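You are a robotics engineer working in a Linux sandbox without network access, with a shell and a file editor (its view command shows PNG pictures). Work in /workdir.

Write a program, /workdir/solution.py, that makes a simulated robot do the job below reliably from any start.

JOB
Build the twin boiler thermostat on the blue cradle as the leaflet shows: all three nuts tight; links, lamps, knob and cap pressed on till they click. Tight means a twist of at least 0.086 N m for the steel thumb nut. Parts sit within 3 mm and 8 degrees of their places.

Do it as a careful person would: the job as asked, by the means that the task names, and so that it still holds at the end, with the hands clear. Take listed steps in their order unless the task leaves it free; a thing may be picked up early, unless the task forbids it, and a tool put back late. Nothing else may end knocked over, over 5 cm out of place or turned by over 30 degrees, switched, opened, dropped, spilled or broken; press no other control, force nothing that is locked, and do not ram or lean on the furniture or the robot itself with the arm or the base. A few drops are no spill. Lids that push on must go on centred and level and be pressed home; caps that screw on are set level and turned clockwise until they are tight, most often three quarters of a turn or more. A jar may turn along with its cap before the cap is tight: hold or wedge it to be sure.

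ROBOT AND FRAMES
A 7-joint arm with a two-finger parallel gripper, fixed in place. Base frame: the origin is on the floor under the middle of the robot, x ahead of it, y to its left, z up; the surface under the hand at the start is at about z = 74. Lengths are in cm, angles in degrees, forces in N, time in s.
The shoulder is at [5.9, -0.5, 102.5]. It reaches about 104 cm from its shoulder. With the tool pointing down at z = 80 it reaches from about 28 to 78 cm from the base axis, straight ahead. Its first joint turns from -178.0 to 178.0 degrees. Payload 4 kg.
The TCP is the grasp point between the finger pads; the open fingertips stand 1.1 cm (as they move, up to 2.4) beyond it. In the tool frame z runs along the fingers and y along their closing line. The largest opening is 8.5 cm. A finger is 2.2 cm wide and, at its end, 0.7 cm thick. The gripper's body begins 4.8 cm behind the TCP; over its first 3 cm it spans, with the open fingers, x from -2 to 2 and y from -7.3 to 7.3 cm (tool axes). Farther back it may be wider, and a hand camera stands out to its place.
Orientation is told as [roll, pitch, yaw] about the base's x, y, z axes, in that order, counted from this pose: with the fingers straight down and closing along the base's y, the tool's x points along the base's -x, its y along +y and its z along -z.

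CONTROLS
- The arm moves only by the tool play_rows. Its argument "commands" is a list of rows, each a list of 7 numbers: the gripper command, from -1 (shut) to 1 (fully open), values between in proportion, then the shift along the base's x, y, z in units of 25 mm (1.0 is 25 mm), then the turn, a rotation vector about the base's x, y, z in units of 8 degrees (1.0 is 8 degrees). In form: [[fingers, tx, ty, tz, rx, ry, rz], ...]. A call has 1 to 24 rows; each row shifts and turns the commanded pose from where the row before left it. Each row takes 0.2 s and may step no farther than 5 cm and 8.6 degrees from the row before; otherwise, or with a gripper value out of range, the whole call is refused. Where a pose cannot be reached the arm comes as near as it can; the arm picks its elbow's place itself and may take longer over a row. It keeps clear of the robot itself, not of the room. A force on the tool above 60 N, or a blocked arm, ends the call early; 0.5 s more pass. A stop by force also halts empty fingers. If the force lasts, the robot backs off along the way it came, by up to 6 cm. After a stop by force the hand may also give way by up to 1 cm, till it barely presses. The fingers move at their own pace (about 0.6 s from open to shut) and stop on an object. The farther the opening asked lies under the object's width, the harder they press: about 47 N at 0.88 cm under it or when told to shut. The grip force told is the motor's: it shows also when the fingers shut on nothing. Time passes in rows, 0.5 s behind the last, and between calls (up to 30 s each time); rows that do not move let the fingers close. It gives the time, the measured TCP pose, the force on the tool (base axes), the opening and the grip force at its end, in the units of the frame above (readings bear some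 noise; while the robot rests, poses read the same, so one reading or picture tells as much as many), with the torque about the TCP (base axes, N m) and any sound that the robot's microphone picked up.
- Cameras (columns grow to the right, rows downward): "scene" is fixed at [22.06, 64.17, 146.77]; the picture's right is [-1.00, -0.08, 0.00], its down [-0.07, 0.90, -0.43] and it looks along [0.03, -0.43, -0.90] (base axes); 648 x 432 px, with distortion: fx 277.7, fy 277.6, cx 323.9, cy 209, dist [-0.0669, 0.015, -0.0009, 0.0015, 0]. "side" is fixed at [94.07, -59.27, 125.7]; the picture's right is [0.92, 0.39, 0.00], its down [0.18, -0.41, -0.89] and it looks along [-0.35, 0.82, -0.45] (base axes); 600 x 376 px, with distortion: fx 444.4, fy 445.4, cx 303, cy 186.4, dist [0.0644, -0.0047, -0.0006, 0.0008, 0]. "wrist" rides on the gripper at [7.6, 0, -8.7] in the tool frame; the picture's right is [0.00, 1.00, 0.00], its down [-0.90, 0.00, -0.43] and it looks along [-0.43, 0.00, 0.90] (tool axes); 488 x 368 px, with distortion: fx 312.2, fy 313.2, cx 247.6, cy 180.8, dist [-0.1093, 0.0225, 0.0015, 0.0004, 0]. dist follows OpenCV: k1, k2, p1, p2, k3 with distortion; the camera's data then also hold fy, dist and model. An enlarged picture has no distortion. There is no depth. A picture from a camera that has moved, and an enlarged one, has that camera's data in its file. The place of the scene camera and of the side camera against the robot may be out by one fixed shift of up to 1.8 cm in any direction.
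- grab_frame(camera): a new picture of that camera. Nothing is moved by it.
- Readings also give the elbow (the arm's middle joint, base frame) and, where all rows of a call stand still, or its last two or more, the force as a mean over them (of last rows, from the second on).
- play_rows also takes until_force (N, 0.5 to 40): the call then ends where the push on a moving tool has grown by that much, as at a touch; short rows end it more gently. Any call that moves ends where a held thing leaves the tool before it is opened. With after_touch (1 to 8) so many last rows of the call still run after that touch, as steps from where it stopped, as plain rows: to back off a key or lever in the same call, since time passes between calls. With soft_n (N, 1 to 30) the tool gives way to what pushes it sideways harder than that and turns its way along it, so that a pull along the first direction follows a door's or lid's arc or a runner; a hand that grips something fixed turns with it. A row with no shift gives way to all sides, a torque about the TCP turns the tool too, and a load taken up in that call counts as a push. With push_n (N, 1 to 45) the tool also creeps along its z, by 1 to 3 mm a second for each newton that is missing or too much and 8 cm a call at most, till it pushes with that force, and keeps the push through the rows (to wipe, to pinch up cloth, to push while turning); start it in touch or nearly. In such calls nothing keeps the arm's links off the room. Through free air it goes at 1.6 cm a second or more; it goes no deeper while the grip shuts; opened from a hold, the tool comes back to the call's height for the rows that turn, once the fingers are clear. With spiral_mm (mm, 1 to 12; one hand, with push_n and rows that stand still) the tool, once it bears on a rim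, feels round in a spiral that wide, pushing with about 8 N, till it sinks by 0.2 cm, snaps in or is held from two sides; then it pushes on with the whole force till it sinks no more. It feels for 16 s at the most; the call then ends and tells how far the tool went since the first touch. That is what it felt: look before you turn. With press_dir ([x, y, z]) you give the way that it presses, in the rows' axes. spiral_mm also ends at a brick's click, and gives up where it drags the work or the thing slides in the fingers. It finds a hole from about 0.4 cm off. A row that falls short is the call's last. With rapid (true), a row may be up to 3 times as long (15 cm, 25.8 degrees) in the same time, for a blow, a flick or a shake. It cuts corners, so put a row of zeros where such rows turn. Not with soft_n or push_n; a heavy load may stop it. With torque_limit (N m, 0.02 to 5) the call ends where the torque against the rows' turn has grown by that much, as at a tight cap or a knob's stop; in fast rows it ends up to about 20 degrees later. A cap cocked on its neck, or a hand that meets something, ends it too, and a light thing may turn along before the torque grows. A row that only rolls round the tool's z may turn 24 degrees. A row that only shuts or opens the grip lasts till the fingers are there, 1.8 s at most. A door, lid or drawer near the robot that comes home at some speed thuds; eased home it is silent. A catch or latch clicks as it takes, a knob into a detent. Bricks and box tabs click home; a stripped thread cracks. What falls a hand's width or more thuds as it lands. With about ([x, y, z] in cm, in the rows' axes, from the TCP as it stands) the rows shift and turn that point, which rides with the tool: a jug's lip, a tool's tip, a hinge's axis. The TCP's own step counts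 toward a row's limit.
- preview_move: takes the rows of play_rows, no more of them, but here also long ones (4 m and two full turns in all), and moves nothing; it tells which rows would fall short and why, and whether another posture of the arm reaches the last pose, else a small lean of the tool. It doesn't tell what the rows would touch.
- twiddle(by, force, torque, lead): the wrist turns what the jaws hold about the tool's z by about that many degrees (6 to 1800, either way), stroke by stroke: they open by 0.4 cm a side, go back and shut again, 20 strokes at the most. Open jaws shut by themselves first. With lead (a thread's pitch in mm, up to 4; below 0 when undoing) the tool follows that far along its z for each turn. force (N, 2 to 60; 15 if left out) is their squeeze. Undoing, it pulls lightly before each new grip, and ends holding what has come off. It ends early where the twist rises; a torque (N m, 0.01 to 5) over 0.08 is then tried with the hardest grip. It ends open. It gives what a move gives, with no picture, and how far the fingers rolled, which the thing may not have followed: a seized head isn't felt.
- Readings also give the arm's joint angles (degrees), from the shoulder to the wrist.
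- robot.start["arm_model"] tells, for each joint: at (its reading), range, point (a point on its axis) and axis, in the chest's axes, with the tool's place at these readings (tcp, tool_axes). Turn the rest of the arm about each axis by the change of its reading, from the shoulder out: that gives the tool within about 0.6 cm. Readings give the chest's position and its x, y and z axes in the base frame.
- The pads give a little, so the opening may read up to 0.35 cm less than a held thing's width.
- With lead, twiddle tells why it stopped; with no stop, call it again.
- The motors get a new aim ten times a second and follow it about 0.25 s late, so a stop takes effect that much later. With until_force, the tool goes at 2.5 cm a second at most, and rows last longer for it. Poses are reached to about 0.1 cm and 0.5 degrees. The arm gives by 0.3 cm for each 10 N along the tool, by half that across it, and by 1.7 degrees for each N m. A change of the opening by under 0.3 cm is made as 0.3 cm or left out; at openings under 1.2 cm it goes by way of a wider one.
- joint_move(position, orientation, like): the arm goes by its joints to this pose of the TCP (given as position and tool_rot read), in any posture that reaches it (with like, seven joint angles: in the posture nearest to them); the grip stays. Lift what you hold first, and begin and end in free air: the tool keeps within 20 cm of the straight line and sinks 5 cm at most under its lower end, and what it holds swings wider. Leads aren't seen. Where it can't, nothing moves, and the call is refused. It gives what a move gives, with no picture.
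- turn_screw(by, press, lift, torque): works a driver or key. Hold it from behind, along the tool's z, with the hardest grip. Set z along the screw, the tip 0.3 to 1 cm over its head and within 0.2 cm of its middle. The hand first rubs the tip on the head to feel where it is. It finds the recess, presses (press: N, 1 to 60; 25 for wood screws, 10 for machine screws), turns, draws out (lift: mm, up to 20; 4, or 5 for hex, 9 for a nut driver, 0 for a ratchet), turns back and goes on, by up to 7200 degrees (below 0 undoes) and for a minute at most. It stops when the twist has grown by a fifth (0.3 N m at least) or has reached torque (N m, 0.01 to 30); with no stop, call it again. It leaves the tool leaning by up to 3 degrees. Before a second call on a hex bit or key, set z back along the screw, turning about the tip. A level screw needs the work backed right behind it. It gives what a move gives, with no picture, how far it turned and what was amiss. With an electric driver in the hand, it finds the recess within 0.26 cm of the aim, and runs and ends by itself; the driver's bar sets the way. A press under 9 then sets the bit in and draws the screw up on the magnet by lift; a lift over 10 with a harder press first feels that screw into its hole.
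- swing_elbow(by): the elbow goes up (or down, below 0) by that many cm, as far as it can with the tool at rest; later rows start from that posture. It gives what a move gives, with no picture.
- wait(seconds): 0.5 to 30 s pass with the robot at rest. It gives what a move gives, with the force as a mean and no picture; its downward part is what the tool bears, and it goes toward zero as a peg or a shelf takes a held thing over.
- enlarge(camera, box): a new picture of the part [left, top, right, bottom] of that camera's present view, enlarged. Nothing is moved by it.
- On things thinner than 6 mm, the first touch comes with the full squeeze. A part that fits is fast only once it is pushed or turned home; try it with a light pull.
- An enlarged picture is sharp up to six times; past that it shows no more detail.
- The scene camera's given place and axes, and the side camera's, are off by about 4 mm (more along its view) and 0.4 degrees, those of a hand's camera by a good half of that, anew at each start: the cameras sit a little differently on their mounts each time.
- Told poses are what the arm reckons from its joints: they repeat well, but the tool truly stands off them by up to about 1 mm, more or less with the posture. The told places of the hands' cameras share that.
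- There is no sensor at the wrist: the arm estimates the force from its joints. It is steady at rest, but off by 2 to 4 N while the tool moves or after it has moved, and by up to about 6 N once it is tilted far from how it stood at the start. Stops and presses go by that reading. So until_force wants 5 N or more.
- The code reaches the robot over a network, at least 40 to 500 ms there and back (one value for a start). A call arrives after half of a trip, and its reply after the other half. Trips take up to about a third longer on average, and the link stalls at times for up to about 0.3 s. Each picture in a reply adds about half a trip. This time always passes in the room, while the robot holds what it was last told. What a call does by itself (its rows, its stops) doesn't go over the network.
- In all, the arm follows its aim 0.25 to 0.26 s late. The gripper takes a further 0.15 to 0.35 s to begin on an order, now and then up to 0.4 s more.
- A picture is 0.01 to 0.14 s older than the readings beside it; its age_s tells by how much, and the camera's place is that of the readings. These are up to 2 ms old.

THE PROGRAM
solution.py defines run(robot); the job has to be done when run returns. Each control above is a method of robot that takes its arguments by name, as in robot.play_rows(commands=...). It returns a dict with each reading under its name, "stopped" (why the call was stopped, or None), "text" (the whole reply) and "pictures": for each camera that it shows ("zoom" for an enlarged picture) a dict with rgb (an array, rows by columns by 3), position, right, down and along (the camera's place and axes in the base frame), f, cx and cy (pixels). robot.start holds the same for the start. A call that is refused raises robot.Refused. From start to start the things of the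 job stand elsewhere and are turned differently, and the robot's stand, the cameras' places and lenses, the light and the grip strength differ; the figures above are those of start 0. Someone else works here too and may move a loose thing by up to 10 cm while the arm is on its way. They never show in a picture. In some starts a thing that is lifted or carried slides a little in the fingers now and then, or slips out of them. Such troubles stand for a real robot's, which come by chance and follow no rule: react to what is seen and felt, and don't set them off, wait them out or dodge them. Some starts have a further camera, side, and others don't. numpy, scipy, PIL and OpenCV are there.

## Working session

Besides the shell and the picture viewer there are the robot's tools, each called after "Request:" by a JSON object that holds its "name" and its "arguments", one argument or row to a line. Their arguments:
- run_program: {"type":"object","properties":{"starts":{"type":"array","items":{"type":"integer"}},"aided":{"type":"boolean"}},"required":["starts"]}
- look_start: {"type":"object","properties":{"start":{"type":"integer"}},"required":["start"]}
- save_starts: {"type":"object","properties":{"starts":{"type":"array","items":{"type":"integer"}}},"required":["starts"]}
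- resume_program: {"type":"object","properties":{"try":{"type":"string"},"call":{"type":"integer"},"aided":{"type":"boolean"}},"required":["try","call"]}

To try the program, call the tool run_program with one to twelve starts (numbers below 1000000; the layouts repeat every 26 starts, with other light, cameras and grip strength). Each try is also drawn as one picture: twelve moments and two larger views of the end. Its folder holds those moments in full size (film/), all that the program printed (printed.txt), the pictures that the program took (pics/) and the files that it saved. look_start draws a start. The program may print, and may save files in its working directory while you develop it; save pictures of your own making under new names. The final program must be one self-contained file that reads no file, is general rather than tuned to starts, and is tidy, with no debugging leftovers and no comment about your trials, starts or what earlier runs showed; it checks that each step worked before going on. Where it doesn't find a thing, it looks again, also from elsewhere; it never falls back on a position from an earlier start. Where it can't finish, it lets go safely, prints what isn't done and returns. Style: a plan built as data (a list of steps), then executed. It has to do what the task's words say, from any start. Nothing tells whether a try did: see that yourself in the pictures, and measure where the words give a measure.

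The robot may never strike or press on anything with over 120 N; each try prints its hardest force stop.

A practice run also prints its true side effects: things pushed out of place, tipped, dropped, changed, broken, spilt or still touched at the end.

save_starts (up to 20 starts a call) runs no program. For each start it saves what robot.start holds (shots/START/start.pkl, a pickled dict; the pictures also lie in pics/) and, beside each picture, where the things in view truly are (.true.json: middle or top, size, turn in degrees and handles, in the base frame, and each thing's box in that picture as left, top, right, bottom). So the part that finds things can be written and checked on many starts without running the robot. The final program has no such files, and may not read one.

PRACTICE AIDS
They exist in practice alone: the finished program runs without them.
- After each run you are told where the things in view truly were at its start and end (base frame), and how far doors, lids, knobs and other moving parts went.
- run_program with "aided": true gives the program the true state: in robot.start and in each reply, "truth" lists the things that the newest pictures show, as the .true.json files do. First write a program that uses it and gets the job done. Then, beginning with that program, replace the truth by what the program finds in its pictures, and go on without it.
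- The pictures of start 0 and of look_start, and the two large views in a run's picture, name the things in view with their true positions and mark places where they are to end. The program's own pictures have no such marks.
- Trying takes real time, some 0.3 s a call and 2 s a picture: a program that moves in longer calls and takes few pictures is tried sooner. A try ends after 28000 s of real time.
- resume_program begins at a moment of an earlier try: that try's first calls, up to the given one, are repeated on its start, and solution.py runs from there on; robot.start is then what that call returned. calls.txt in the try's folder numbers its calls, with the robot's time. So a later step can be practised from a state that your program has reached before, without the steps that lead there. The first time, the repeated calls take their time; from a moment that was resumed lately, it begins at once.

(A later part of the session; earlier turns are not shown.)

```bash
cd /workdir && cat src/i_builder.py src/f_plan.py
```

```text
# ---------------------------------------------------------------------------------------------
# Doing the steps
# ---------------------------------------------------------------------------------------------
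SWEEP = 100          # degrees that the fingers turn a nut in one stroke
PITCH = 0.08         # of the studs' thread
THREAD = 0.48        # how far above its seat a nut meets the thread
TIGHT = 0.12         # N m, with a margin over the twist that the job asks for
PUSH = 51            # N, the hardest push on a part that is to click
ATTEMPTS = 8


class Builder(Handler):
    def __init__(self, robot):
        super().__init__(robot)
        self.built = {}

    def put(self, step, T):
        """Lowers the held part onto its seat and lets it go; tells how high above the seat it was felt to be."""
        arm = self.arm
        arm.clicked = False
        self.insert(T, step.stroke, {"set": 0.25, "press": 0.45, "screw": THREAD + 0.15}[step.finish])
        if step.finish == "press" and not arm.clicked:
            arm.push_home(self.height_over(T), PUSH - 10)
            if not arm.clicked and self.height_over(T) > 0.5:
                self.draw_back(T, step.stroke)
        if step.finish == "screw":
            if self.hold.thing.tumbled and self.height_over(T) < THREAD / 2.5:
                self.draw_back(T, step.stroke, upside_down=True)
            arm.follow([moved(spun(arm.aim, -SWEEP * Z, T[:3, 3]), -0.2 * Z)])
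        left = self.height_over(T)
        self.let_go(T)
        self.back_off()
        return left

    def set(self, part, left):
        self.inspect(part, 2 * left if left > 0.25 else 0.0)

    def press(self, part, left):
        """Presses on a part's top with the shut fingers, unless it has clicked already."""
        arm, top = self.arm, part.pose @ shift(z=part.shape.high[2] + fingertip(0))
        if arm.clicked:
            return
        self.inspect(part, left + 0.3, left + 0.6)
        tool = min((top @ turn(Z, a) @ DOWN for a in range(0, 360, 15)),
                   key=lambda T: norm(turn_between(arm.tool, T)) / 90 + strain(T)
                   - 5 * room(hand_shape(0.0), moved(T, -0.3 * Z), self.others(part), 0.4))
        arm.grip(0)
        self.travel(moved(tool, 2.5 * Z))
        arm.push_home(arm.tool[2, 3] - tool[2, 3], PUSH)
        self.back_off()
        arm.grip(OPEN / 2)
        if not arm.clicked:
            raise Trouble(f"the {part.name} does not click home")

    def screw(self, nut, left):
        """Runs a nut down with light strokes, and has the wrist confirm that it is tight."""
        self.inspect(nut, left + 0.3, left + 0.7)
        arm, axis, width, others = self.arm, nut.pose[:3, 3], nut.kind.pinches[0].width, self.others(nut)
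        homes = [moved(turn(Z, a) @ DOWN, axis + (fingertip(width) + 0.3) * Z) for a in range(0, 360, 10)]
        home = min(homes, key=lambda T: norm(turn_between(arm.tool, T)) / 200 + max(
            min(crowding(tool, width, others, 2) + strain(tool), 9)
            for tool in (spun(T, -a * Z, axis) for a in range(0, SWEEP + 1, 25))))
        arm.opening, tight = width + 0.7, False
        self.travel(moved(home, 4 * Z))
        for turned in range(SWEEP, int(1.7 * 360 * THREAD / PITCH), 2 * SWEEP):
            arm.follow([home], stride=1.0)
            if turned > 0.8 * 360 * THREAD / PITCH or nut.turnings:
                arm.follow([spun(home, -0.3 * SWEEP * Z, axis)])
                tight = arm.tighten(0.4 * SWEEP, TIGHT, PITCH)
                if tight:
                    break
                arm.follow([home])
            arm.spin(width, SWEEP, 2)
        nut.turnings += 1
        self.back_off()
        if not tight:
            if nut.tumbled and nut.turnings % 2 == 0:
                nut.pose = nut.pose @ overturn(nut.name)
            raise Trouble("the nut does not get tight")
        self.inspect(nut, THREAD)

    def clear_seat(self, part, seat):
        """Puts aside the loose things that would be in the part's way, or shut in by it."""
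        placed = Thing(part.name, seat.pose)
        for thing in self.loose():
            space = [gap((placed.shape, placed.pose), (thing.shape, moved(thing.pose, rise * Z)), 8) for rise in range(9)]
            if thing is not part and space[0] < 8:
                before = [t for t in self.things if t is not part]
                if min(space) < 0.3 or (self.choose_grip(thing, None, before + [placed])[0] is None
                                        and self.choose_grip(thing, None, before)[0] is not None):
                    self.carry(thing, None)

    def stock_up(self, name, attempt):
        """Looks for what is lost, and for the part that is needed if it isn't known where it is."""
        lost = self.lost is not None
        if lost:
            self.look_round()
        missing = any(sum(t.name == key for t in self.things) < kind.count for key, kind in KINDS.items())
        if lost and missing or not self.loose(name) or "cradle" not in self.built:
            self.survey(6 * (attempt % 3 - 1) if attempt else 0)
        for cradle in (t for t in self.things if t.name == "cradle"):
            cradle.built_in, self.built["cradle"] = True, cradle
        if not self.loose(name) or "cradle" not in self.built:
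            self.mirages = []
            raise Trouble(f"the {name if 'cradle' in self.built else 'cradle'} is not to be seen")

    def do(self, step, attempt):
        self.straighten()
        if self.hold and (self.hold.thing.name != step.part or attempt % 3 == 2):
            self.carry(self.hold.thing, None)
        if not self.hold:
            self.stock_up(step.part, attempt)
        seat = Place(step.seat, step.stroke, LEAN[step.finish], self.built[step.holder], SWEEP * (step.finish == "screw"))
        part = self.hold.thing if self.hold else min(self.loose(step.part), key=lambda t: distance(t.pose, seat.pose))
        x, y, z = part.pose[:3, 3] - seat.pose[:3, 3]
        begun = (not self.hold and step.finish != "set" and np.hypot(x, y) < 0.35 and z < step.stroke
                 and angle(part.pose[:3, 2], Z) < 8 and (step.finish == "screw" or attempt % 3 < 2))
        if begun:
            part.pose = like(part.name, seat.pose, part.pose)
            self.look_down(part.middle, 18)
        elif not self.hold:
            self.clear_seat(part, seat)
        getattr(self, step.finish)(part, max(z, 0.3) if begun else self.put(step, self.carry(part, seat)))
        part.pose, part.built_in, self.built[step.label] = seat.pose, True, part

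    def complete(self, step):
        """Does a step, trying again as long as that makes sense, and tells if it is done."""
        self.arm.clicked = False
        for attempt in range(ATTEMPTS):
            try:
                self.do(step, attempt)
                return True
            except (Trouble, self.arm.robot.Refused) as trouble:
                print(f"{step.label}: {trouble}")
        return False

    def withdraw(self):
        """Puts down what the hand still holds, and takes the hand clear."""
        try:
            if self.hold:
                self.carry(self.hold.thing, None)
        except (Trouble, self.arm.robot.Refused) as trouble:
            print(trouble)
        if self.hold:
            self.arm.follow([moved(self.arm.aim, (TABLE - self.arm.aim[2, 3]) * Z)], 0.5, until_force=7)
            self.let_go(self.arm.tool @ inv(self.hold.grip))
            self.back_off()
        self.arm.follow([raised(self.arm.aim, TABLE + 28)])


def run(robot):
    builder = Builder(robot)
    for number, step in enumerate(PLAN):
        if not builder.complete(step):
            print("Not done:", ", ".join(rest.label for rest in PLAN[number:]))
            break
    builder.withdraw()


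# ---------------------------------------------------------------------------------------------
# The leaflet's steps. A seat is a part's pose on its holder; the stroke is how far above the
# seat the two begin to meet.
# ---------------------------------------------------------------------------------------------
Step = namedtuple("Step", "label part holder seat stroke finish")
PLAN = [
    Step("back plate", "plate", "cradle", shift(0, 0, 6.2), 0.7, "set"),
    Step("left sleeve", "sleeve", "back plate", shift(-2.9, 0, -4.228), 5.2, "set"),
    Step("right sleeve", "sleeve", "back plate", shift(2.9, 0, -4.228), 5.2, "set"),
    Step("left gland", "gland", "back plate", shift(-9.17, 0, 0.972) @ turn(Z, 180), 1.45, "set"),
    Step("right gland", "gland", "back plate", shift(9.17, 0, 0.972), 1.45, "set"),
    Step("left terminal block", "terminal", "back plate", shift(-7.54, 0, 0.972), 0.55, "set"),
    Step("right terminal block", "terminal", "back plate", shift(7.54, 0, 0.972), 0.55, "set"),
    Step("left link", "link", "left terminal block", shift(0, 0, 1.8), 0.8, "press"),
    Step("right link", "link", "right terminal block", shift(0, 0, 1.8), 0.8, "press"),
    Step("control thermostat", "control", "back plate", shift(-2.9, 0, 1.852), 4.95, "set"),
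    Step("safety limiter", "limiter", "back plate", shift(2.9, 0, 1.852), 4.95, "set"),
    Step("clamp bar", "bar", "back plate", shift(0, 0, 4.452), 3.45, "set"),
    Step("middle nut", "nut", "back plate", shift(0, 0, 5.242), 0.87, "screw"),
    Step("hood", "hood", "back plate", shift(0, 0, 0.972), 6.95, "set"),
    Step("left nut", "nut", "hood", shift(-5.71, 0, 5.6), 0.83, "screw"),
    Step("right nut", "nut", "hood", shift(5.71, 0, 5.6), 0.83, "screw"),
    Step("green lamp", "green lamp", "hood", shift(-8.2, 0, 5.6), 1.07, "press"),
    Step("red lamp", "red lamp", "hood", shift(8.2, 0, 5.6), 1.07, "press"),
    Step("knob", "knob", "hood", shift(-2.9, 0, 5.7), 1.25, "press"),
    Step("reset cap", "cap", "hood", shift(2.9, 0, 5.7), 1.15, "press"),
]
LEAN = {"set": 50, "press": 20, "screw": 5}
```

```bash
cd /workdir && cat src/e_planning.py
```

```text
# ---------------------------------------------------------------------------------------------
# Choosing grips, places to regrip, and routes
# ---------------------------------------------------------------------------------------------
SPARE = 1.0          # how much wider than a thing the fingers open round it
REGRIP = 6.0         # the cost of putting a thing down to take it anew
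Grips = namedtuple("Grips", "poses widths costs")


@functools.lru_cache(maxsize=None)
def swept_hand(width):
    """The room that the hand takes as it shuts on that width."""
    reach = shift(z=fingertip(width) - fingertip(width + SPARE))
    return Shape([s.placed(reach) for s in fingers(width + SPARE) + pads(width + SPARE)] + pads(width) + WRIST)


@functools.lru_cache(maxsize=None)
def feelers(shape):
    """A few points of the hand that stand for all of it in a quick test, the foremost first."""
    points = np.vstack([shape.points, shape.wire[shape.wire[:, 2] > -9]])
    points = points[np.argsort(-points[:, 2] - 0.7 * np.abs(points[:, 0]), kind="stable")]
    return points[spaced(points * np.where(points[:, 2:] > -2, 1, 0.4), 0.6, 170)].astype(np.float32)


def blocked(hand, poses, obstacles, room):
    """For many tool poses, a quick test of whether the hand runs into something."""
    hit = np.zeros(len(poses), bool)
    for shape, T in obstacles:
        reach = shape.radius + 7 + 2 * (apply(T, shape.points)[:, 2].max() - TABLE)
        near = ~hit & (np.linalg.norm(poses[:, :3, 3] - apply(T, shape.middle), axis=1) < reach)
        if not near.any():
            continue
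        points = apply((inv(T) @ poses[near]).astype(np.float32), feelers(hand))
        close = ((points > shape.low - room) & (points < shape.high + room)).all(-1)
        if close.any():
            close[close] = shape.distance(points[close]) < room
            hit[near] = close.any(1)
    return hit


def bites(face, tool, centre):
    """Places of the pad's tip (across, along) on a face, each with the cost of its hold."""
    axes = [np.linspace(a, b, int((b - a) / 0.12) + 1) for a, b in face]
    x, _, z = ((np.array(list(itertools.product(*axes))) - face.mean(1)) @ tool).T
    weight = ((centre - face.mean(1)) @ tool)[[0, 2]]
    for across in (0, -0.6, 0.6, -2, 2, -4, 4, -8, 8):
        band = np.abs(x - across) < 1.1
        for along in z[band].min() + np.array([0.4, 0.6, 0.8, 1.0, 1.3, 1.7, 2.2, 2.8, 3.4]) if band.any() else ():
            out_x, out_z = np.abs(x - across) - 0.61, z - along + 0.49
            depth = 0.49 - np.hypot(out_x.clip(0), out_z.clip(0)) - np.maximum(out_x, out_z).clip(None, 0)
            if depth.max() > 0.3 and along < z[band].max() + 0.9:
                touch = np.c_[x, z][depth > 0]
                spread = 0.15 + norm(touch.std(0))
                yield across, along, (0.4 / depth.max() + 0.3 / spread + 0.25 * norm(touch.mean(0) - weight) / spread
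                                      + abs(touch[:, 0].mean() - across))


@functools.lru_cache(maxsize=None)
def grips(name):
    """All ways to hold a thing, as tool poses in its frame; its twins give the rest."""
    found = []
    for axis, width, face in KINDS[name].pinches:
        closing, poses, costs = Y if axis is None else axis, [], []
        for tilt in range(-180, 180, 15):
            along = apply(turn(closing, tilt), X if closing[2] else -Z)
            tool = np.c_[np.cross(closing, along), closing, along]
            for across, depth, cost in bites(face, tool, mass_centre(name)):
                poses.append(pose(tool, face.mean(1) + tool @ [across, 0, depth - fingertip(width)]))
                costs.append(cost)
        for spin in range(0, 360 // len(twins(name)), 15 if axis is None else 180):
            middle = shift(*face.mean(1))
            turned = middle @ turn(Z, spin) @ inv(middle) @ np.array(poses)
            free = ~blocked(hand_shape(width + 0.3), shift(z=TABLE) @ turned, [(SHAPES[name], shift(z=TABLE))], 0.03)
            found.append((turned[free], np.full(free.sum(), width), np.array(costs)[free]))
    return Grips(*map(np.concatenate, zip(*found)))


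def efforts(name, held, at, obstacles, lean=None):
    """The cost, by twin and grip, of holding a thing at a pose; a seat allows the tool a given lean."""
    tools = (at @ twins(name))[:, None] @ held.poses
    tilt = np.degrees(np.arccos(np.clip(-tools[..., 2, 2], -1, 1)))
    cost = np.where(tilt < (lean or 76), (tilt / (lean / 2 if lean else 50)) ** 2, np.inf)
    for width in set(held.widths):
        hand, live = swept_hand(width), np.isfinite(cost) & (held.widths == width)
        poses = tools[live]
        extra = 2 * strain(poses)
        extra[(poses[:, 2, :3] @ hand.points.T).min(1, initial=9) + poses[:, 2, 3] < TABLE + 0.1] = np.inf
        free = np.isfinite(extra)
        extra[free] += np.where(blocked(hand, poses[free], obstacles, 0.08), np.inf, 0)
        cost[live] += extra
    return cost


def room(shape, T, obstacles, far=1.0):
    """The least room round a shape at a pose."""
    far = min(far, lowest(shape, T) - TABLE)
    for obstacle in obstacles:
        far = gap((shape, T), obstacle, far) if far > 0 else far
    return far


def crowding(tool, width, obstacles, stroke):
    """The exact cost of what stands near the hand, as it comes along its axis and leaves upward."""
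    least = 0.4
    for T in (tool, tool @ shift(z=-1.5), tool @ shift(z=-4), moved(tool, 1.5 * Z), moved(tool, stroke * Z)):
        least = room(swept_hand(width), T, obstacles, least)
        if least < 0.08 or not np.isfinite(strain(T)):
            return np.inf
    return 3 * (0.4 - least)


def holders(thing, things):
    """The things in whose holes a thing stands, or on whose pins."""
    return [t for t in things if t is not thing and (t.built_in or t.name == "rack") and abs(thing.pose[2, 2]) > 0.9
            and gap((thing.shape, thing.pose), (t.shape, t.pose)) < -0.15]


def depth_in(thing, things):
    """How far a thing must rise to be free of its holders."""
    return max([0] + [t.pose[2, 3] + t.shape.high[2] - lowest(thing.shape, thing.pose) for t in holders(thing, things)])


def way_out(thing, things, tool=None, width=None):
    """The shifts that lift a thing to where nothing is over it, or None if it is shut in."""
    if holders(thing, things):
        return [(depth_in(thing, things) + 1.5) * thing.pose[:3, 2] * np.sign(thing.pose[2, 2])]
    movers = [(thing.shape, thing.pose)] + ([] if tool is None else [(hand_shape(width), tool)])
    pairs = [(shape, T, other, gap((shape, T), other)) for shape, T in movers
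             for other in bodies(things, [thing]) if gap((shape, moved(T, 3 * Z)), other, 6) < 6]
    asides = [apply(turn(Z, bearing), [far, 0, lift])
              for far, lift, bearing in [(0, 0.5, 0), *itertools.product((1, 2, 3.5), (0.5, 1.5), range(0, 360, 45))]]
    for most, aside in itertools.product((0.5, 0.05), asides):
        if all(gap((shape, moved(T, by)), other) > min(now - 0.1 + 0.15 * max(norm(by) - 1, 0), most)
               for by in [aside * [k, k, 1] for k in (1, 0.5, 0)] + [aside + rise * Z for rise in (3, 2, 1, 0.5, 4, 5, 6)]
               for shape, T, other, now in pairs):
            return [aside[2] * Z, aside, aside + Z]
    return None


class Place(namedtuple("Place", "spot stroke lean holder sweep drop toll", defaults=[None, None, 0, 0.0, 0.0])):
    """Where to put a thing: on the bench or on a holder.

    The stroke is how far above its spot the thing starts to meet what is there, and it may fall
    by the drop. The tool may lean by so much, and must be free to turn the thing by the sweep.
    """

    @property
    def pose(self):
        return self.holder.pose @ self.spot if self.holder else self.spot


def stations(thing, things):
    """Free places on the bench and in the rack where a thing can be let go."""
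    name, shape, others = thing.name, thing.shape, bodies(things, [thing])

    def toll(T):
        return sum(2.0 * same_side_up(name, T, before) + 4.0 * (distance(T, before) < 3 and angle(T[:3, 2], before[:3, 2]) < 20)
                   for before in thing.put_down)

    grid = np.array([(x, y, TABLE + 0.15) for x in range(-20, 90, 2) for y in range(-30, 90, 2)], float)
    free = np.min([s.distance(apply(inv(T), grid)) for s, T in others] + [inland(grid, things) - 3], axis=0)
    worth = (np.minimum(free, shape.radius + 6) - 0.12 * np.abs(np.linalg.norm((grid - SHOULDER)[:, :2], axis=1) - 56)
             - 0.03 * np.linalg.norm(grid - thing.middle, axis=1))
    grid = grid[np.argsort(-worth)]
    places = []
    for (x, y, _), rest in itertools.product(grid[spaced(grid, 5, 6 if shape.radius > 8 else 2)], rests(name)):
        period = 360 // len(twins(name)) if abs(rest.pose[2, 2]) > 0.99 else 360
        for yaw in range(0, period, 15 if shape.radius > 8 else 30):
            T = turn(Z, yaw) @ rest.pose
            T = moved(T, [x, y, TABLE] - apply(T, shape.middle) * [1, 1, 0])
            if (min(gap((shape, T), other, 1.5) for other in others) > 1.2
                    and inland(apply(T, shape.points[::4]), things).min() > 4):
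                places.append(Place(T, 0.0, drop=min(0.02 * rest.steadiness, 0.5), toll=1 + 15 / rest.steadiness + toll(T)))
    for rack in (t for t in things if t.name == "rack"):
        for x, z in RACK_HOLES.get(name, ()):
            for yaw in range(0, 360 // len(twins(name)), 90):
                spot = shift(x, 0, z) @ turn(Z, yaw)
                if room(shape, rack.pose @ shift(z=0.5) @ spot, bodies(things, [thing, rack])) > 0.3:
                    places.append(Place(spot, rack.shape.high[2] - lowest(shape, spot), holder=rack, drop=0.3, toll=toll(rack.pose @ spot)))
    return places


class Prospects:
    """Where a thing can go next on its way to a seat, and what each grip is worth for that."""

    def __init__(self, thing, things, seat, detours):
        self.thing, self.obstacles, self.grips = thing, bodies(things, [thing]), grips(thing.name)
        self.places = [seat] * bool(seat) + detours
        self.costs = np.array([self.efforts(place, place.drop, place is seat or place.holder) for place in self.places])
        self.costs = self.costs.reshape(-1, len(self.grips.costs))
        self.onward = tolls = np.array([place.toll for place in self.places])
        if seat and detours:
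            taking = np.array([self.efforts(place, 0.0, True) for place in detours]) + self.grips.costs
            self.onward = np.r_[0, np.full(len(detours), np.inf)]
            for _ in range(4):
                self.onward[1:] = REGRIP + tolls[1:] + (taking + self.worth()).min(1)

    def efforts(self, place, drop, crowded):
        obstacles = self.obstacles if crowded else []
        return efforts(self.thing.name, self.grips, shift(z=drop) @ place.pose, obstacles, place.lean).min(0)

    def worth(self):
        return (self.costs + self.onward[:, None]).min(0, initial=np.inf)

    def best_place(self, grip, width, hints=None, drop=0.0):
        """The cheapest place for the thing held like this, as (cost, place, the thing's pose there).

        The thing may be let go higher than its place allows by the drop.
        """
        name, held = self.thing.name, Grips(grip[None], np.array([width]), None)
        hints = self.onward if hints is None else hints + self.onward
        best, tries = (np.inf, None, None), 0
        for k in np.argsort(hints):
            place = self.places[k]
            if hints[k] >= best[0] or tries > 12:
                break
            above = shift(z=place.drop + drop)
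            costs = efforts(name, held, above @ place.pose, [], place.lean and place.lean + 10)[:, 0] + self.onward[k]
            for twin in np.argsort(costs):
                if costs[twin] < best[0]:
                    T, tries = place.pose @ twins(name)[twin], tries + 0.25
                    tools = [above @ T @ turn(Z, -a) @ grip for a in range(0, place.sweep + 1, 50)]
                    cost = costs[twin] + max(crowding(tool, width, self.obstacles, place.stroke + 1.5) + strain(tool)
                                             for tool in tools)
                    best = min(best, (cost, place, T), key=lambda option: option[0])
        return best

    def best_grip(self, stroke, shunned=()):
        """The cheapest way to take the thing, as (cost, grip, width)."""
        thing, held = self.thing, self.grips
        now = efforts(thing.name, held, thing.pose, self.obstacles) + held.costs
        hopes = now + self.worth()
        best, verdicts, checks = (np.inf, None, None), {}, 0
        for twin, g in zip(*np.unravel_index(np.argsort(hopes, axis=None)[:6000], hopes.shape)):
            if hopes[twin, g] >= best[0] - 0.2 or checks > (150 if np.isfinite(best[0]) else 1500):
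                break
            grip, width = twins(thing.name)[twin] @ held.poses[g], held.widths[g]
            if verdicts.get(g) == np.inf or any(norm(turn_between(thing.pose @ grip, T)) < 12 for T in shunned):
                continue
            cost, checks = now[twin, g] + crowding(thing.pose @ grip, width, self.obstacles, stroke), checks + 1
            if cost < best[0] and g not in verdicts:
                fits = gap((hand_shape(width + 0.3), grip), (thing.shape, np.eye(4))) > 0.03
                verdicts[g] = self.best_place(grip, width, self.costs[:, g])[0] if fits else np.inf
            if cost < best[0]:
                best = min(best, (cost + verdicts[g], grip, width), key=lambda option: option[0])
        return best


def fingertip_holds(thing, opening, obstacles):
    """Poses in which both fingertips bear on a thing's top, over its foot; the easiest come first."""
    hand, shape, T = hand_shape(opening), thing.shape, thing.pose
    corners, centre = apply(T, shape.points), apply(T, mass_centre(thing.name))
    foot = cv2.convexHull(corners[corners[:, 2] < corners[:, 2].min() + 0.45, :2].astype(np.float32))
    points = apply(T, shape.skin[0][shape.skin[1] @ T[2, :3] > 0.9])
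    inside = np.array([cv2.pointPolygonTest(foot, (x, y), True) for x, y, _ in points])
    costs = 0.1 * np.linalg.norm(points - centre, axis=1) - 3 * inside.clip(None, 1 + opening / 4)
    order = [k for k in np.argsort(costs) if inside[k] > opening / 4 - 0.3]
    order = [order[i] for i in spaced(points[order], 0.2 + shape.radius / 8, 8)]
    tools, pains = [], []
    for tilt, bearing, spin in itertools.product(range(0, 61, 10), range(0, 360, 15), range(0, 360, 180 if opening else 45)):
        R = turn(Z, bearing) @ turn(Y, tilt) @ DOWN @ turn(Z, spin)
        tips = apply(R, hand.points)
        tips = tips[tips[:, 2] < tips[:, 2].min() + 0.05]
        for k in order:
            if not opening or shape.distance(apply(inv(T), tips - tips.mean(0) + points[k] - 0.3 * Z)).max() < -0.2:
                tools.append(moved(R, points[k] - tips.mean(0)))
                pains.append(costs[k] + (tilt / 40) ** 2 + 0.3 * bool(spin % 180))
    tools = np.array(tools).reshape(-1, 4, 4)
    pains = pains + 2 * strain(tools) + strain(shift(z=2) @ tools)
    tools = tools[np.argsort(pains)[:np.isfinite(pains).sum()]]
    return tools[~blocked(hand, tools, obstacles, 0.15) & ~blocked(hand, shift(z=0.3) @ tools, [(shape, T)], 0.05)]


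def hardship(name, T, obstacles, tries=0):
    """The cost of taking a thing at a pose, by the quick test or by so many exact ones.

    Where it cannot be taken, the cost falls toward the middle of the arm's reach.
    """
    held = grips(name)
    costs = efforts(name, held, T, obstacles) + held.costs
    best = zip(*np.unravel_index(np.argsort(costs, axis=None)[:tries], costs.shape))
    exact = [costs[twin, g] + crowding(T @ twins(name)[twin] @ held.poses[g], held.widths[g], obstacles, 1.5)
             for twin, g in best if np.isfinite(costs[twin, g])]
    return min(*(exact or [costs.min()]), 30 + abs(norm(T[:3, 3] - SHOULDER) - 65) / 2)


def slides(thing, things, curls):
    """The free ways for a thing to slide, straight or turning by so many degrees a cm; each is its motions, a cm apart."""
    shape, T = thing.shape, moved(thing.pose, 0.1 * Z)
    floors = [(other, min(gap((shape, T), other), 0.5) - 0.15) for other in bodies(things, [thing])]
    for curl, bearing in itertools.product(curls, range(0, 360, 20)):
        way = [np.eye(4)]
        for far in range(1, 25):
            motion = moved(spun(np.eye(4), curl * far * Z, thing.middle), apply(turn(Z, bearing), far * X))
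            if (inland(apply(motion, thing.middle), things) < min(5, inland(thing.middle, things))
                    or any(gap((shape, motion @ T), other) < least for other, least in floors)):
                break
            way = way + [motion]
            if far in (3, 5, 8, 11, 15, 19, 24):
                yield way, curl


def best_drag(thing, things):
    """How to slide a thing to where it is easier to take: the opening, the tool's pose and the motions."""
    name, obstacles = thing.name, bodies(things, [thing])
    opening = 4.0 if thing.shape.radius > 8 and len(fingertip_holds(thing, 4.0, obstacles)) else 0.0
    hand, holds = hand_shape(opening), fingertip_holds(thing, opening, obstacles)

    def cost(way, curl, tries=0):
        ends = [way[-1], way[int(0.8 * (len(way) - 1))]]
        been = sum(distance(T, ends[0] @ thing.pose) + norm(turn_between(T, ends[0] @ thing.pose)) / 3 < 2.5
                   for T in thing.dragged_from)
        return (max(hardship(name, M @ thing.pose, obstacles, tries) for M in ends)
                + len(way) * (0.15 + 0.05 * abs(curl)) + 3 * been)

    options = [(cost(*slide), slide) for slide in slides(thing, things, (0, -1.5, 1.5, -3, 3) if opening else (0,))]
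    best = (hardship(name, thing.pose, obstacles, 10) + 3, None)
    for hope, (way, curl) in sorted(options, key=lambda option: option[0])[:60]:
        if hope >= best[0]:
            break
        motions, tools = way[::-2] + [shift(z=3) @ M for M in (way[0], way[-1])], holds
        for M in motions:
            tools = tools[np.isfinite(strain(M @ tools))]
            tools = tools[~blocked(hand, M @ tools, obstacles, 0.15)]
        for tool in tools[:12]:
            if (gap((hand, moved(tool, 0.3 * Z)), (thing.shape, thing.pose)) > 0.1
                    and all(room(hand, M @ tool, obstacles) > 0.15 for M in motions)):
                best = min(best, (cost(way, curl, 10), (opening, tool, way)), key=lambda option: option[0])
                break
    return best[1]


def wrist_path(poses):
    """Tool poses, a row apart, that take the wrist and its joints evenly through the given poses."""
    def coordinates(T):
        x, y, z = T[:3, 3] - HAND * T[:3, 2] - SHOULDER
        return np.r_[np.hypot(x, y), z, posture(T)[1]]

    path = []
    for A, B in zip(poses, poses[1:]):
        if A is B:
            continue
        a, b = coordinates(A), coordinates(B)
        count = int(max(distance(A, B) / 3, np.abs(a - b).max() / 7)) + 1
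        for radius, z, *angles in np.linspace(a, b, count + 1)[1:-1]:
            R = orientation(angles)
            path.append(pose(R, SHOULDER + apply(turn(Z, angles[0]), [radius, 0, z]) + HAND * R[:, 2]))
        path.append(B)
    return path


def raised(T, height):
    """The tool pose with its TCP at least that high, drawn in and set upright as far as the arm asks."""
    T = moved(T, max(height - T[2, 3], 0) * Z)
    for _ in range(20):
        wrist = T[:3, 3] - HAND * T[:3, 2] - SHOULDER
        beyond = norm(wrist[:2]) - np.sqrt(max(72.5 ** 2 - wrist[2] ** 2, 30 ** 2))
        near = moved(T, -max(beyond, 0) * unit(wrist * [1, 1, 0]))
        if supple(near, 0):
            break
        T = spun(T, 0.12 * swing(T[:3, 2], -Z), T[:3, 3])
    return near


def route(start, goal, movers, obstacles):
    """A clear way for the tool, as low as may be. Movers are (shape, pose on the tool) pairs."""
    def margin(T):
        return min(room(shape, T @ on_tool, obstacles, 2.0) for shape, on_tool in movers)

    def drawn_in(T, by):
        return moved(T, -by * unit((T[:3, 3] - SHOULDER) * [1, 1, 0]))

    def need(T, most):
        return min([2.0] + [min(m, most) - 0.1 + 0.15 * norm(T[:2, 3] - end[:2, 3]) for end, m in ends])

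    ends = [(T, margin(T)) for T in (start, goal)]
    heights = TABLE + np.array([0, 12, 15, 18, 21, 24, 28, 33, 40, 48])
    sidesteps = [moved(start, apply(turn(Z, bearing), 2 * X)) for bearing in range(0, 360, 45)]
    for first in [start] + sorted((T for T in sidesteps if margin(T) > 0.15), key=margin, reverse=True):
        for most, inward, height in itertools.product((2.0, 0.5, 0.15), (0, 6, 14), heights):
            high = [raised(T, height) for T in (first, goal)]
            path = wrist_path([start, first, high[0], *(drawn_in(T, inward) for T in high if inward), high[1], goal])
            if (most < 0.2 or all(supple(T, 4) for T in path)) and all(margin(T) >= need(T, most) for T in path):
                return path
    raise Trouble("there is no clear way for the hand")
```

```bash
cd /workdir && cat src/c1_vision.py src/c2_finding.py
```

```text
# ---------------------------------------------------------------------------------------------
# Pictures, and fitting shapes to their edges
# ---------------------------------------------------------------------------------------------
# A colour runs from a pale to a deep tint, each the logarithm of red and of blue over green,
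# and has a range of log brightness.
COLOURS = {
    "bench": ((-0.1, -0.17), (-0.25, -0.3), 3.7, 5.2), "blue": ((-0.15, 0.15), (-0.55, 0.45), 3.5, 5.1),
    "navy": ((-0.03, 0.27), (-0.55, 0.8), 3.5, 5.3), "red": ((0.6, -0.14), (1.6, -0.33), 3.6, 5.1),
    "wood": ((0.25, -0.36), (0.38, -0.6), 3.8, 5.3), "white": ((0, 0), (0.05, -0.05), 4.7, 5.6),
    "steel": ((0, 0), (0.1, -0.03), 4.3, 5.6), "dark": ((-0.02, -0.02), (0.02, 0), 3.5, 4.9),
    "black": ((0.03, -0.03), (0.35, -0.08), 2.5, 4.2), "brass": ((0.06, -0.45), (0.2, -1.2), 3.6, 5.4),
    "copper": ((0.25, -0.33), (0.5, -0.6), 3.9, 5.2), "pink": ((0.28, 0.03), (0.58, 0.12), 4.1, 5.3),
    "cream": ((0.04, -0.17), (0.1, -0.3), 4.5, 5.5), "brown": ((0.22, -0.18), (0.55, -0.38), 3.7, 5.0),
    "orange": ((0.48, -0.52), (0.9, -1.15), 3.7, 5.2), "green": ((-0.48, -0.42), (-1.7, -1.07), 3.8, 5.4),
}
USUAL_BENCH = (-0.17, -0.26)


def tones(rgb):
    red, green, blue = np.moveaxis(np.log(rgb + np.float32(8)), -1, 0)
    return np.stack([red - green, blue - green, (red + green + blue) / 3], -1)


def colour_cast(rgb):
    """How far the bench's green is off its usual tone."""
    pixels = tones(rgb).reshape(-1, 3)
    off = pixels[pixels[:, 2] > 4.2, :2] - USUAL_BENCH
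    near = np.linalg.norm(off, axis=1) < 0.15
    return np.median(off[near], axis=0) if near.sum() > 1000 else np.zeros(2)


class Sight:
    """A picture without distortion, with the pose of its camera (right, down, along)."""

    def __init__(self, picture, camera, cover=(), cast=(0, 0)):
        self.rgb = picture["rgb"]
        self.tones = tones(cv2.GaussianBlur(self.rgb.astype(np.float32), (0, 0), 0.7)) - np.float32([*cast, 0])
        self.f, self.centre = picture["f"], np.array([picture["cx"], picture["cy"]])
        self.size = np.array(self.rgb.shape[1::-1])
        self.camera, self.cover = camera, list(cover)
        self.matrix = np.array([[self.f, 0, picture["cx"]], [0, self.f, picture["cy"]], [0, 0, 1]]) @ inv(camera)[:3]
        self.layers = {}
        self.open = np.ones(self.rgb.shape[:2], bool)
        for shape, T in self.cover:
            self.open &= ~grown(silhouette(self, shape.solids, T), 3)
        self.unexplained = self.open.astype(np.float32)

    @property
    def eye(self):
        return self.camera[:3, 3]

    def depth(self, points):
        return (np.asarray(points) - self.eye) @ self.camera[:3, 2]

    def project(self, points):
        points = np.asarray(points)
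        if not points.size:
            return points[..., :2]
        return cv2.perspectiveTransform(points.reshape(1, -1, 3), self.matrix).reshape(*points.shape[:-1], 2)

    def shows(self, points, border=2):
        pixels = self.project(points)
        return ((pixels >= border) & (pixels < self.size - 1 - border)).all(-1)

    def rays(self, pixels):
        flat = (np.asarray(pixels, float) - self.centre) / self.f
        return np.concatenate([flat, np.ones_like(flat[..., :1])], -1) @ self.camera[:3, :3].T

    def on_level(self, pixels, z):
        rays = self.rays(pixels)
        return self.eye + rays * ((z - self.eye[2]) / np.minimum(rays[..., 2], -1e-3))[..., None]

    def likeness(self, colour):
        """How like that colour each pixel is, from 0 to 1."""
        if colour not in self.layers:
            pale, deep, darkest, brightest = map(np.float32, COLOURS[colour])
            tint, light = self.tones[..., :2] - pale, self.tones[..., 2]
            nearest = (tint @ (deep - pale) / norm(deep - pale) ** 2).clip(0, 1)[..., None] * (deep - pale)
            slack = 0.04 + 0.09 * np.linalg.norm(pale + nearest, axis=-1)
            misfit = ((tint - nearest) ** 2).sum(-1) / slack ** 2 + ((light - light.clip(darkest, brightest)) / 0.15) ** 2
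            glare = (light > 5.35) * (colour in ("brass", "copper", "cream"))
            if colour == "black":
                glare = (light < 4.9) & ((self.tones[..., :2] ** 2).sum(-1) < 0.01)
            self.layers[colour] = np.maximum(1 / (1 + (misfit / 3) ** 3), 0.55 * glare).astype(np.float32)
        return self.layers[colour]

    def read(self, layer, points):
        """A layer's values where rows of points show; zero outside the picture."""
        return cv2.remap(layer, self.project(points.astype(np.float32)), None, cv2.INTER_LINEAR)

    def evidence(self, colour):
        """What speaks for (above 0) or against something new of that colour at each pixel."""
        return self.unexplained * (self.likeness(colour) - np.float32(0.35))

    def gradients(self, level):
        """Colour gradients as (cos, sin) of the doubled angle times the squared strength."""
        if level not in self.layers:
            image = self.rgb.astype(np.float32)
            for _ in range(level):
                image = cv2.pyrDown(image)
            image = cv2.GaussianBlur(image, (0, 0), 0.6 if level else 1.0)
            scale = 1 / np.sqrt(cv2.GaussianBlur(image, (0, 0), 4) + 15)
            gx, gy = (cv2.Scharr(image, -1, *d) * scale / 32 for d in ((1, 0), (0, 1)))
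            self.layers[level] = np.dstack([(gx * gx - gy * gy).sum(2), 2 * (gx * gy).sum(2)])
        return self.layers[level]

    def edge_strength(self, pixels, normals, level):
        """The strength (0 to 1) of an edge across each normal, at rows of pixels, one for each normal."""
        found = cv2.remap(self.gradients(level), (pixels / 2 ** level).astype(np.float32), None, cv2.INTER_LINEAR)
        nx, ny = normals.T.astype(np.float32)
        across = found[..., 0] * (nx * nx - ny * ny) + found[..., 1] * (2 * nx * ny)
        strength = np.sqrt(np.maximum(2 * across - np.hypot(found[..., 0], found[..., 1]), 0))
        return strength / (strength + 0.35)

    def nearest_edges(self, pixels, normals, width, level):
        """The offset (pixels) along each normal of the likeliest edge, and its strength."""
        steps = np.arange(-int(2 * width) - 1, int(2 * width) + 2)
        line = self.edge_strength(pixels + 2 ** level * steps[:, None, None] * normals, normals, level).T
        left, mid, right, steps = line[:, :-2], line[:, 1:-1], line[:, 2:], steps[1:-1]
        worth = np.where((mid >= left) & (mid > right), mid * np.exp(-0.5 * (steps / width) ** 2), 0)
        rows, best = np.arange(len(mid)), worth.argmax(1)
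        left, mid, right = left[rows, best], mid[rows, best], right[rows, best]
        fine = np.clip(0.5 * (left - right) / np.minimum(left - 2 * mid + right, -1e-6), -0.5, 0.5)
        return (steps[best] + fine) * 2 ** level, np.where(worth[rows, best] > 0, mid, 0)


def unhidden(points, sight, others):
    seen = sight.shows(points)
    for shape, T in list(others) + sight.cover:
        if seen.any():
            seen[seen] = ~shape.hides(T, points[seen], sight.eye)
    return seen


Outline = namedtuple("Outline", "points pixels normals slopes weight")


def outline(shape, T, sight, others=(), count=500):
    """Points on the visible edges; slopes tell how a point's shift moves it along its normal."""
    a, b, n1, n2 = shape.edges.transpose(1, 0, 2)
    to_eye = apply(inv(T), sight.eye) - a
    front1, front2 = (n1 * to_eye).sum(1) > 0, (n2 * to_eye).sum(1) > 0
    weight = np.where(front1 != front2, shape.rim_weight, shape.face_weight * front1)
    edge = np.flatnonzero(weight)
    a, b = apply(T, a[edge]), apply(T, b[edge])
    span = sight.project(b) - sight.project(a)
    length = np.minimum(np.linalg.norm(span, axis=1), 3000)
    ends = np.cumsum(length)
    marks = np.arange(1.0, ends[-1], np.clip(ends[-1] / (2 * count), 2.5, 12))
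    k = np.searchsorted(ends, marks)
    share = 1 - (ends[k] - marks) / length[k]
    points = a[k] + share[:, None] * (b - a)[k]
    seen = unhidden(points, sight, [(shape, T)] + list(others))
    k, points = k[seen], points[seen]
    pixels, normals = sight.project(points), unit(span[k]) @ [[0, 1], [-1, 0]]
    slopes = np.c_[sight.f * normals, -(normals * (pixels - sight.centre)).sum(1)]
    slopes = slopes @ sight.camera[:3, :3].T / sight.depth(points)[:, None]
    return Outline(points, pixels, normals, slopes, weight[edge[k]])


def surface(shape, T, sight, others=()):
    """Points (own frame) spread over what shows of a shape, and their colours; also the share that shows."""
    points, normals, colours = shape.skin
    facing = (unit(apply(inv(T), sight.eye) - points) * normals).sum(1) * (0.7 + 0.3 * normals @ T[2, :3])
    facing = facing > np.arange(len(points)) % 10 / 10 + 0.05
    points, colours = points[facing], colours[facing]
    seen = unhidden(apply(T, points), sight, [(shape, T)] + list(others))
    return points[seen], colours[seen], seen.mean()


def colour_match(sight, points, colours):
    """The sum of the likenesses, for each row of points."""
    return sum(sight.read(sight.likeness(c), points[:, colours == c]).sum(1) for c in set(colours))


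# How far a pose may be off: shifts (cm) along the axes, then turns (degrees) about them.
Leeway = namedtuple("Leeway", "sigma axes", defaults=[np.eye(3)])
Fit = namedtuple("Fit", "pose quality support shown")


def search_pose(shape, T, sights, leeway, others=(), rounds=5):
    """Finds the pose roughly, by drawing poses and narrowing in on those that match best."""
    dice, sigma, pivot = np.random.default_rng(1), np.array(leeway.sigma, float), apply(T, shape.middle)
    mean, spread = np.zeros(6), np.eye(6)
    for _ in range(rounds):
        now = stepped(T, mean * sigma, leeway.axes, pivot)[0]
        views = [(s, outline(shape, now, s, others, 150), *surface(shape, now, s, others)[:2]) for s in sights]
        views = [view for view in views if len(view[1].points) > 5 and len(view[2]) > 5]
        if not views:
            break
        for _ in range(2):
            draws = dice.multivariate_normal(mean, spread, 200)
            poses = stepped(T, draws * sigma, leeway.axes, pivot)
            edges, colour = 0, 0
            for sight, rim, points, colours in views:
                pixels = sight.project(apply(poses @ inv(now), rim.points))
                blur = min(np.median(pixels.std(0)) / 2, np.ptp(rim.pixels, axis=0).min() / 12)
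                level = int(np.log2(np.clip(blur, 1, 8)))
                edges += sight.edge_strength(pixels, rim.normals, level) @ rim.weight
                colour += colour_match(sight, apply(poses, points), colours)
            worth = (edges / sum(v[1].weight.sum() for v in views) + colour / sum(len(v[2]) for v in views)
                     - 0.004 * (draws ** 2).sum(1))
            best = draws[np.argsort(-worth)[:20]]
            spread = 0.7 * (best - mean).T @ (best - mean) / len(best) + 0.15 * spread
            mean = best.mean(0)
    return stepped(T, mean * sigma, leeway.axes, pivot)[0]


def fit_pose(shape, T, sights, leeway, others=(), start=None):
    """Settles the pose on the nearest edges, within the leeway about T; it may start from elsewhere.

    The shape may show a little larger or smaller than it is, which makes a seventh unknown.
    """
    pivot, prior = apply(T, shape.middle), np.diag(1 / np.r_[leeway.sigma, 0.02 / shape.radius] ** 2)
    now = T if start is None else start
    for width in (4, 3, 2, 2, 1.5):
        rows = []
        middle = apply(now, shape.middle)
        for sight in sights:
            rim = outline(shape, now, sight, others)
            if len(rim.points) > 5:
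                scale = sight.f / sight.depth(middle)
                level = int(width * scale > 150)
                offsets, strength = sight.nearest_edges(rim.pixels, rim.normals, width, level)
                blur = np.hypot(0.3 * width * 2 ** level, 0.008 * scale)
                arms = rim.points - middle
                slopes = np.c_[rim.slopes @ leeway.axes, np.radians(np.cross(arms, rim.slopes)) @ leeway.axes,
                               (arms * rim.slopes).sum(1)]
                rows.append(np.c_[slopes / blur, offsets / blur, strength, rim.weight])
        if not rows:
            return Fit(T, 0.0, 0.0, 0.0)
        slopes, (offsets, strength, weight) = np.vstack(rows)[:, :7], np.vstack(rows)[:, 7:].T
        gone = np.r_[(middle - pivot) @ leeway.axes, turn_between(T, now) @ leeway.axes, 0]
        trust = strength ** 2 * weight * min(1, 60 / weight.sum())
        step = np.zeros(7)
        for _ in range(5):
            weighted = slopes.T * trust / (1 + ((offsets - slopes @ step) / 1.5) ** 2) ** 2
            step = np.linalg.solve(weighted @ slopes + prior, weighted @ offsets - prior @ gone)
        now = stepped(now, step[:6], leeway.axes, middle)[0]
    support = weight @ (np.minimum(strength / 0.5, 1) / (1 + ((offsets - slopes @ step) / 2) ** 4)) / weight.sum()
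    faces = [(s, *surface(shape, now, s, others)) for s in sights]
    colour = sum(np.sum(colour_match(s, apply(now, p)[None], c)) for s, p, c, _ in faces)
    colour /= max(sum(len(face[1]) for face in faces), 1)
    return Fit(now, float(np.sqrt(support * colour)), support, max(face[3] for face in faces))


def find_pose(shape, T, sights, leeway, others=()):
    return fit_pose(shape, T, sights, leeway, others, search_pose(shape, T, sights, leeway, others))


def camera_error(shots):
    """The hand camera's true pose in its told frame, from where pictures show the open pads."""
    sights = [Sight(picture, inv(tool) @ camera_pose(picture)) for picture, tool in shots]
    seen = find_pose(Shape(pads(OPEN)), np.eye(4), sights, Leeway([0.25, 0.25, 0.3, 0.1, 0.03, 0.15]))
    return inv(sights[0].camera) @ inv(seen.pose) @ sights[0].camera


# ---------------------------------------------------------------------------------------------
# Finding things in a set of pictures
# ---------------------------------------------------------------------------------------------
FOUND = 0.33         # the least quality of a match that is taken for the thing
CLEAR = 0.6          # the quality that leaves no doubt
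BENCH_SIDE = 45      # the bearing at which the bench stands, roughly
LYING = ("control", "limiter", "sleeve")


def find_bench(sights):
    """The bench, from the light strips along its front edge and its two ends."""
    step, half = 0.4, SHAPES["bench"].high[0] - 0.6
    xs, ys = np.arange(-100, 100, step), np.arange(15, 80, step)
    grid, span = np.dstack([*np.meshgrid(xs, ys), np.zeros((len(ys), len(xs)))]), round(2 * half / step)

    def ridges(light):
        return np.nan_to_num(light - np.maximum(np.roll(light, 3, 0), np.roll(light, -3, 0))).clip(0).mean(1)

    options = []
    for yaw in range(BENCH_SIDE - 105, BENCH_SIDE - 75):
        T = shift(z=TABLE) @ turn(Z, yaw)
        seen = sum(s.read(s.open.astype(np.float32), apply(T, grid)) for s in sights)
        light = sum(s.read(s.tones[..., 2] * s.open, apply(T, grid)) for s in sights) / np.where(seen > 0.9, seen, np.nan)
        front, ends = ridges(light), ridges(light.T)
        ends = ends[:-span] + ends[span:]
        options.append((front.max() + ends.max(), T @ shift(xs[ends.argmax()] + half, ys[front.argmax()] - 0.6)))
    return Thing("bench", max(options, key=lambda option: option[0])[1])


def silhouette(sight, solids, T):
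    mask = np.zeros(sight.size[::-1], np.uint8)
    for solid in solids:
        points = apply(T, solid.points)
        if sight.depth(points).min() > 0.5:
            cv2.fillConvexPoly(mask, cv2.convexHull(sight.project(points).round().astype(np.int32)), 1)
    return mask


def grown(mask, pixels):
    return cv2.dilate(mask, np.ones((2 * pixels + 1,) * 2, np.uint8)) > 0


def fringe(sight, thing):
    """By how many pixels a thing's outline may be off."""
    return int(np.clip(0.12 * sight.f / max(sight.depth(thing.middle), 5), 2, 8))


def strike_off(sight, things):
    """Marks the pixels that things account for, the lower solids first, but not what lies on them."""
    solids = [(thing, solid) for thing in things for solid in thing.shape.solids if solid.colour != "bench"]
    for thing, solid in sorted(solids, key=lambda pair: apply(pair[0].pose, pair[1].points)[:, 2].max()):
        mask = silhouette(sight, [solid], thing.pose)
        if mask.any():
            if thing.built_in and thing.decks and solid is thing.shape.solids[0]:
                sight.unexplained[sight.open & (mask > 0)] = 1
            mask = grown(mask, fringe(sight, thing))
            sight.unexplained[mask & (sight.likeness(solid.colour) > 0.3) if thing.decks else mask] = 0


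@functools.lru_cache(maxsize=None)
def plan_view(name, k):
    """A resting thing from above, about the middle of its main colour: pose, points, colours and a ring round it."""
    shape, T = SHAPES[name], rests(name)[k].pose
    points, normals, colours = shape.skin
    eye = np.array([3.0, -8.0, 45.0])
    points = apply(T, points)
    share = (colours[:, None] == colours).mean(1)
    seen = (unit(eye - points) * (normals @ T[:3, :3].T)).sum(1) * share / share.max() > np.arange(len(points)) % 20 / 20
    seen = np.flatnonzero(seen & ~shape.hides(T, points, eye) & (points[:, 2] < 12))[:50]
    points, colours = points[seen], colours[seen]
    main = shape.solids[0].colour if shape.solids[0].colour in colours else colours[0]
    anchor = points[colours == main].mean(0) * [1, 1, 0]
    corners = apply(T, shape.points)
    corners = corners[corners[:, 2] < 12]
    corners = corners[cv2.convexHull(corners[:, :2].astype(np.float32), returnPoints=False).ravel()]
    corners = np.vstack([corners, corners[:1]])
    way = np.r_[0, np.linalg.norm(np.diff(corners[:, :2], axis=0), axis=1).cumsum()]
    ring = np.array([np.interp(np.linspace(0, way[-1], 30, endpoint=False), way, c) for c in corners.T]).T
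    ring += unit(np.cross(np.roll(ring, -1, axis=0) - np.roll(ring, 1, axis=0), Z)) * (0.3 + 0.04 * shape.radius)
    return moved(T, -anchor), points - anchor, colours, main, ring[~shape.hides(T, ring, eye)] - anchor


def spots(sights, colour, z, size, step):
    """Places at height z where the pictures show patches of a colour that are about that size."""
    found = []
    for sight in sights:
        blur = 0.5 * size * sight.f / (sight.eye[2] - z)
        patches = cv2.blur(sight.likeness(colour) * sight.unexplained, (int(3 * blur) + 1,) * 2)
        skip = int(blur / 4) + 1
        found.append(sight.on_level(np.argwhere(patches[::skip, ::skip] > 0.25)[:, ::-1] * skip, z))
    found = np.concatenate(found)
    found = found[np.unique((found[:, :2] / step).round() @ [1, 1e4], return_index=True)[1]]
    return found[np.linalg.norm((found - SHOULDER)[:, :2], axis=1) < 105][:30000]


def hunches(name, sights, things, fallen, near):
    """Rough poses at which the pictures show a thing's colours: a few for each of the likeliest places."""
    shape, kind = SHAPES[name], KINDS[name]
    decks = [(z, t) for t in (things if kind.pinches else things[:1]) for z in t.decks]
    poses, scores = [], []
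    for k in range(1, len(rests(name))) if fallen else range(1 + (name in LYING)):
        rest, points, colours, main, ring = plan_view(name, k)
        key, step = points[colours == main], max(0.25, shape.radius / 10)
        layers = [{c: s.evidence(c) for c in {*colours}} for s in sights]
        strange = [s.unexplained * (1 - s.likeness("bench")) for s in sights]

        def score(seeds, yaw):
            inside, outside = (np.float32(seeds)[:, None] + np.float32(apply(turn(Z, yaw), p)) for p in (points, ring))
            total, views = np.zeros(len(seeds)), np.ones(len(seeds))
            for s, layer, odd in zip(sights, layers, strange):
                k = s.shows(seeds, -s.f * shape.radius / 40)
                if k.any():
                    total[k] += sum(s.read(layer[c], inside[k][:, colours == c]).sum(1) for c in layer) / len(points)
                    total[k] -= (0.7 * s.read(layer[main], outside[k]).clip(0) + 0.3 * s.read(odd, outside[k])).mean(1)
                    views[k] += s.read(s.unexplained, inside[k]).mean(1)
            return total / np.sqrt(views)

        seeds = []
        for level, deck in decks:
            found = spots(sights, main, level + key[:, 2].mean(), key[:, :2].std(0).min(), step) * [1, 1, 0] + level * Z
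            seeds.append(found[deck.shape.distance(apply(inv(deck.pose), found)) < 0.2])
        seeds = np.concatenate(seeds)
        for t in things if kind.pinches else ():
            seeds = seeds[t.shape.distance(apply(inv(t.pose), seeds + 0.15 * Z)) > 0]
        seeds = seeds if near is None else seeds[np.linalg.norm((seeds - near)[:, :2], axis=1) < shape.radius + 1]
        period = 360 if abs(rest[2, 2]) < 0.99 or not kind.pinches else 360 / kind.fold if kind.fold else 1
        yaws = [yaw for yaw in np.arange(0, period, 8 if shape.radius > 8 else 20)
                if len(seeds) and (kind.pinches or abs(wrap(yaw + 90 - BENCH_SIDE)) < 70)]
        if len(seeds) > 400:
            seeds = seeds[np.argsort(-np.maximum.reduce([score(seeds, yaw) for yaw in yaws[::2]]))[:400]]
        for yaw in yaws:
            worth = score(seeds, yaw)
            for i in np.argsort(-worth)[:40]:
                if worth[i] > -0.05:
                    poses.append(moved(turn(Z, yaw) @ rest, seeds[i]))
                    scores.append(worth[i])
    poses = np.array([poses[i] for i in np.argsort(scores)[::-1]]).reshape(-1, 4, 4)
    places = apply(poses, shape.middle[None])[:, 0] / min(shape.radius, 6)
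    looks = np.c_[poses[:, :3, 2], poses[:, 2, :2] ** 2, poses[:, :3, 0] * (kind.fold == 1)]
    chosen = []
    for i, most in zip(spaced(places, 0.9, 4), (7, 2, 2, 1)):
        here = np.linalg.norm(places - places[i], axis=1) < 0.45
        chosen += list(poses[here][spaced(looks[here], 0.7, most)])
    docked = [rack.pose @ shift(x, 0, z) @ turn(Z, yaw) for rack in things if rack.name == "rack"
              for x, z in RACK_HOLES.get(name, ()) for yaw in (range(0, 360 // kind.fold, 45) if kind.fold else [0])]
    return chosen + [T for T in docked if not fallen and any(
        s.read(s.evidence(shape.solids[0].colour), apply(T, shape.skin[0])[None]).clip(0).mean() > 0.02 for s in sights)]


def best_views(shape, T, sights, most=3):
    """The sharpest pictures of a thing, one from each place."""
    points = apply(T, shape.skin[0][:60])[None]
    worth = [s.read(s.open.astype(np.float32), points).mean() ** 2 * s.f / s.depth(points[0]).mean() for s in sights]
    ranked = [sights[i] for i in np.argsort(worth)[::-1] if worth[i] > 0.1 * max(worth)]
    return [ranked[i] for i in spaced(np.array([s.eye for s in ranked]), 1, most)]


def standing_out(thing, sights):
    """Near 1 where a thing covers something new, and has the bench or known things all round it."""
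    inside, around = [], []
    for sight in sights:
        mask = silhouette(sight, thing.shape.solids, thing.pose)
        core, near, far = (grown(mask, k * fringe(sight, thing)) for k in range(3))
        inside.append(sight.unexplained[core & sight.open])
        around.append(np.maximum(sight.likeness("bench"), 1 - sight.unexplained)[far & ~near & sight.open])
    inside, around = np.concatenate(inside), np.concatenate(around)
    return float(np.sqrt(inside.mean() * around.mean())) if len(inside) and len(around) else 0.0


def find(name, sights, things, fallen=False, near=None):
    """The best matches for a kind of thing among what the known things leave unexplained.

    A thing that may have fallen is sought on any of its sides, and failing that, at a slant.
    """
    shape, kind = SHAPES[name], KINDS[name]
    widest = [s for s in sights if not any(o.f < s.f and norm(o.eye - s.eye) < 1 for o in sights)]
    guesses = [T for way in {False, fallen} for T in hunches(name, widest, things, way, near)]
    reach, matches = 0.3 + shape.radius / 10, []
    for lean in [6 if name in LYING[:2] else 1.0 if kind.pinches else 0.1] + [20] * (fallen and bool(kind.pinches)):
        if any(fit.quality > CLEAR for fit in matches):
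            break
        for T in guesses:
            views, spin = best_views(shape, T, sights), 12 if kind.fold or T[2, 2] < 0.9 else 0.01
            leeway = Leeway([reach, reach, min(0.15 + lean / 12, 0.8), lean, lean, spin])
            fit = find_pose(shape, T, views, leeway, bodies(things))
            if fit.quality > 0.2:
                worth = standing_out(Thing(name, fit.pose), views) * (1 - lean // 20 / 10)
                matches.append(fit._replace(quality=fit.quality * worth))
    return sorted(matches, key=lambda fit: -fit.quality)
```

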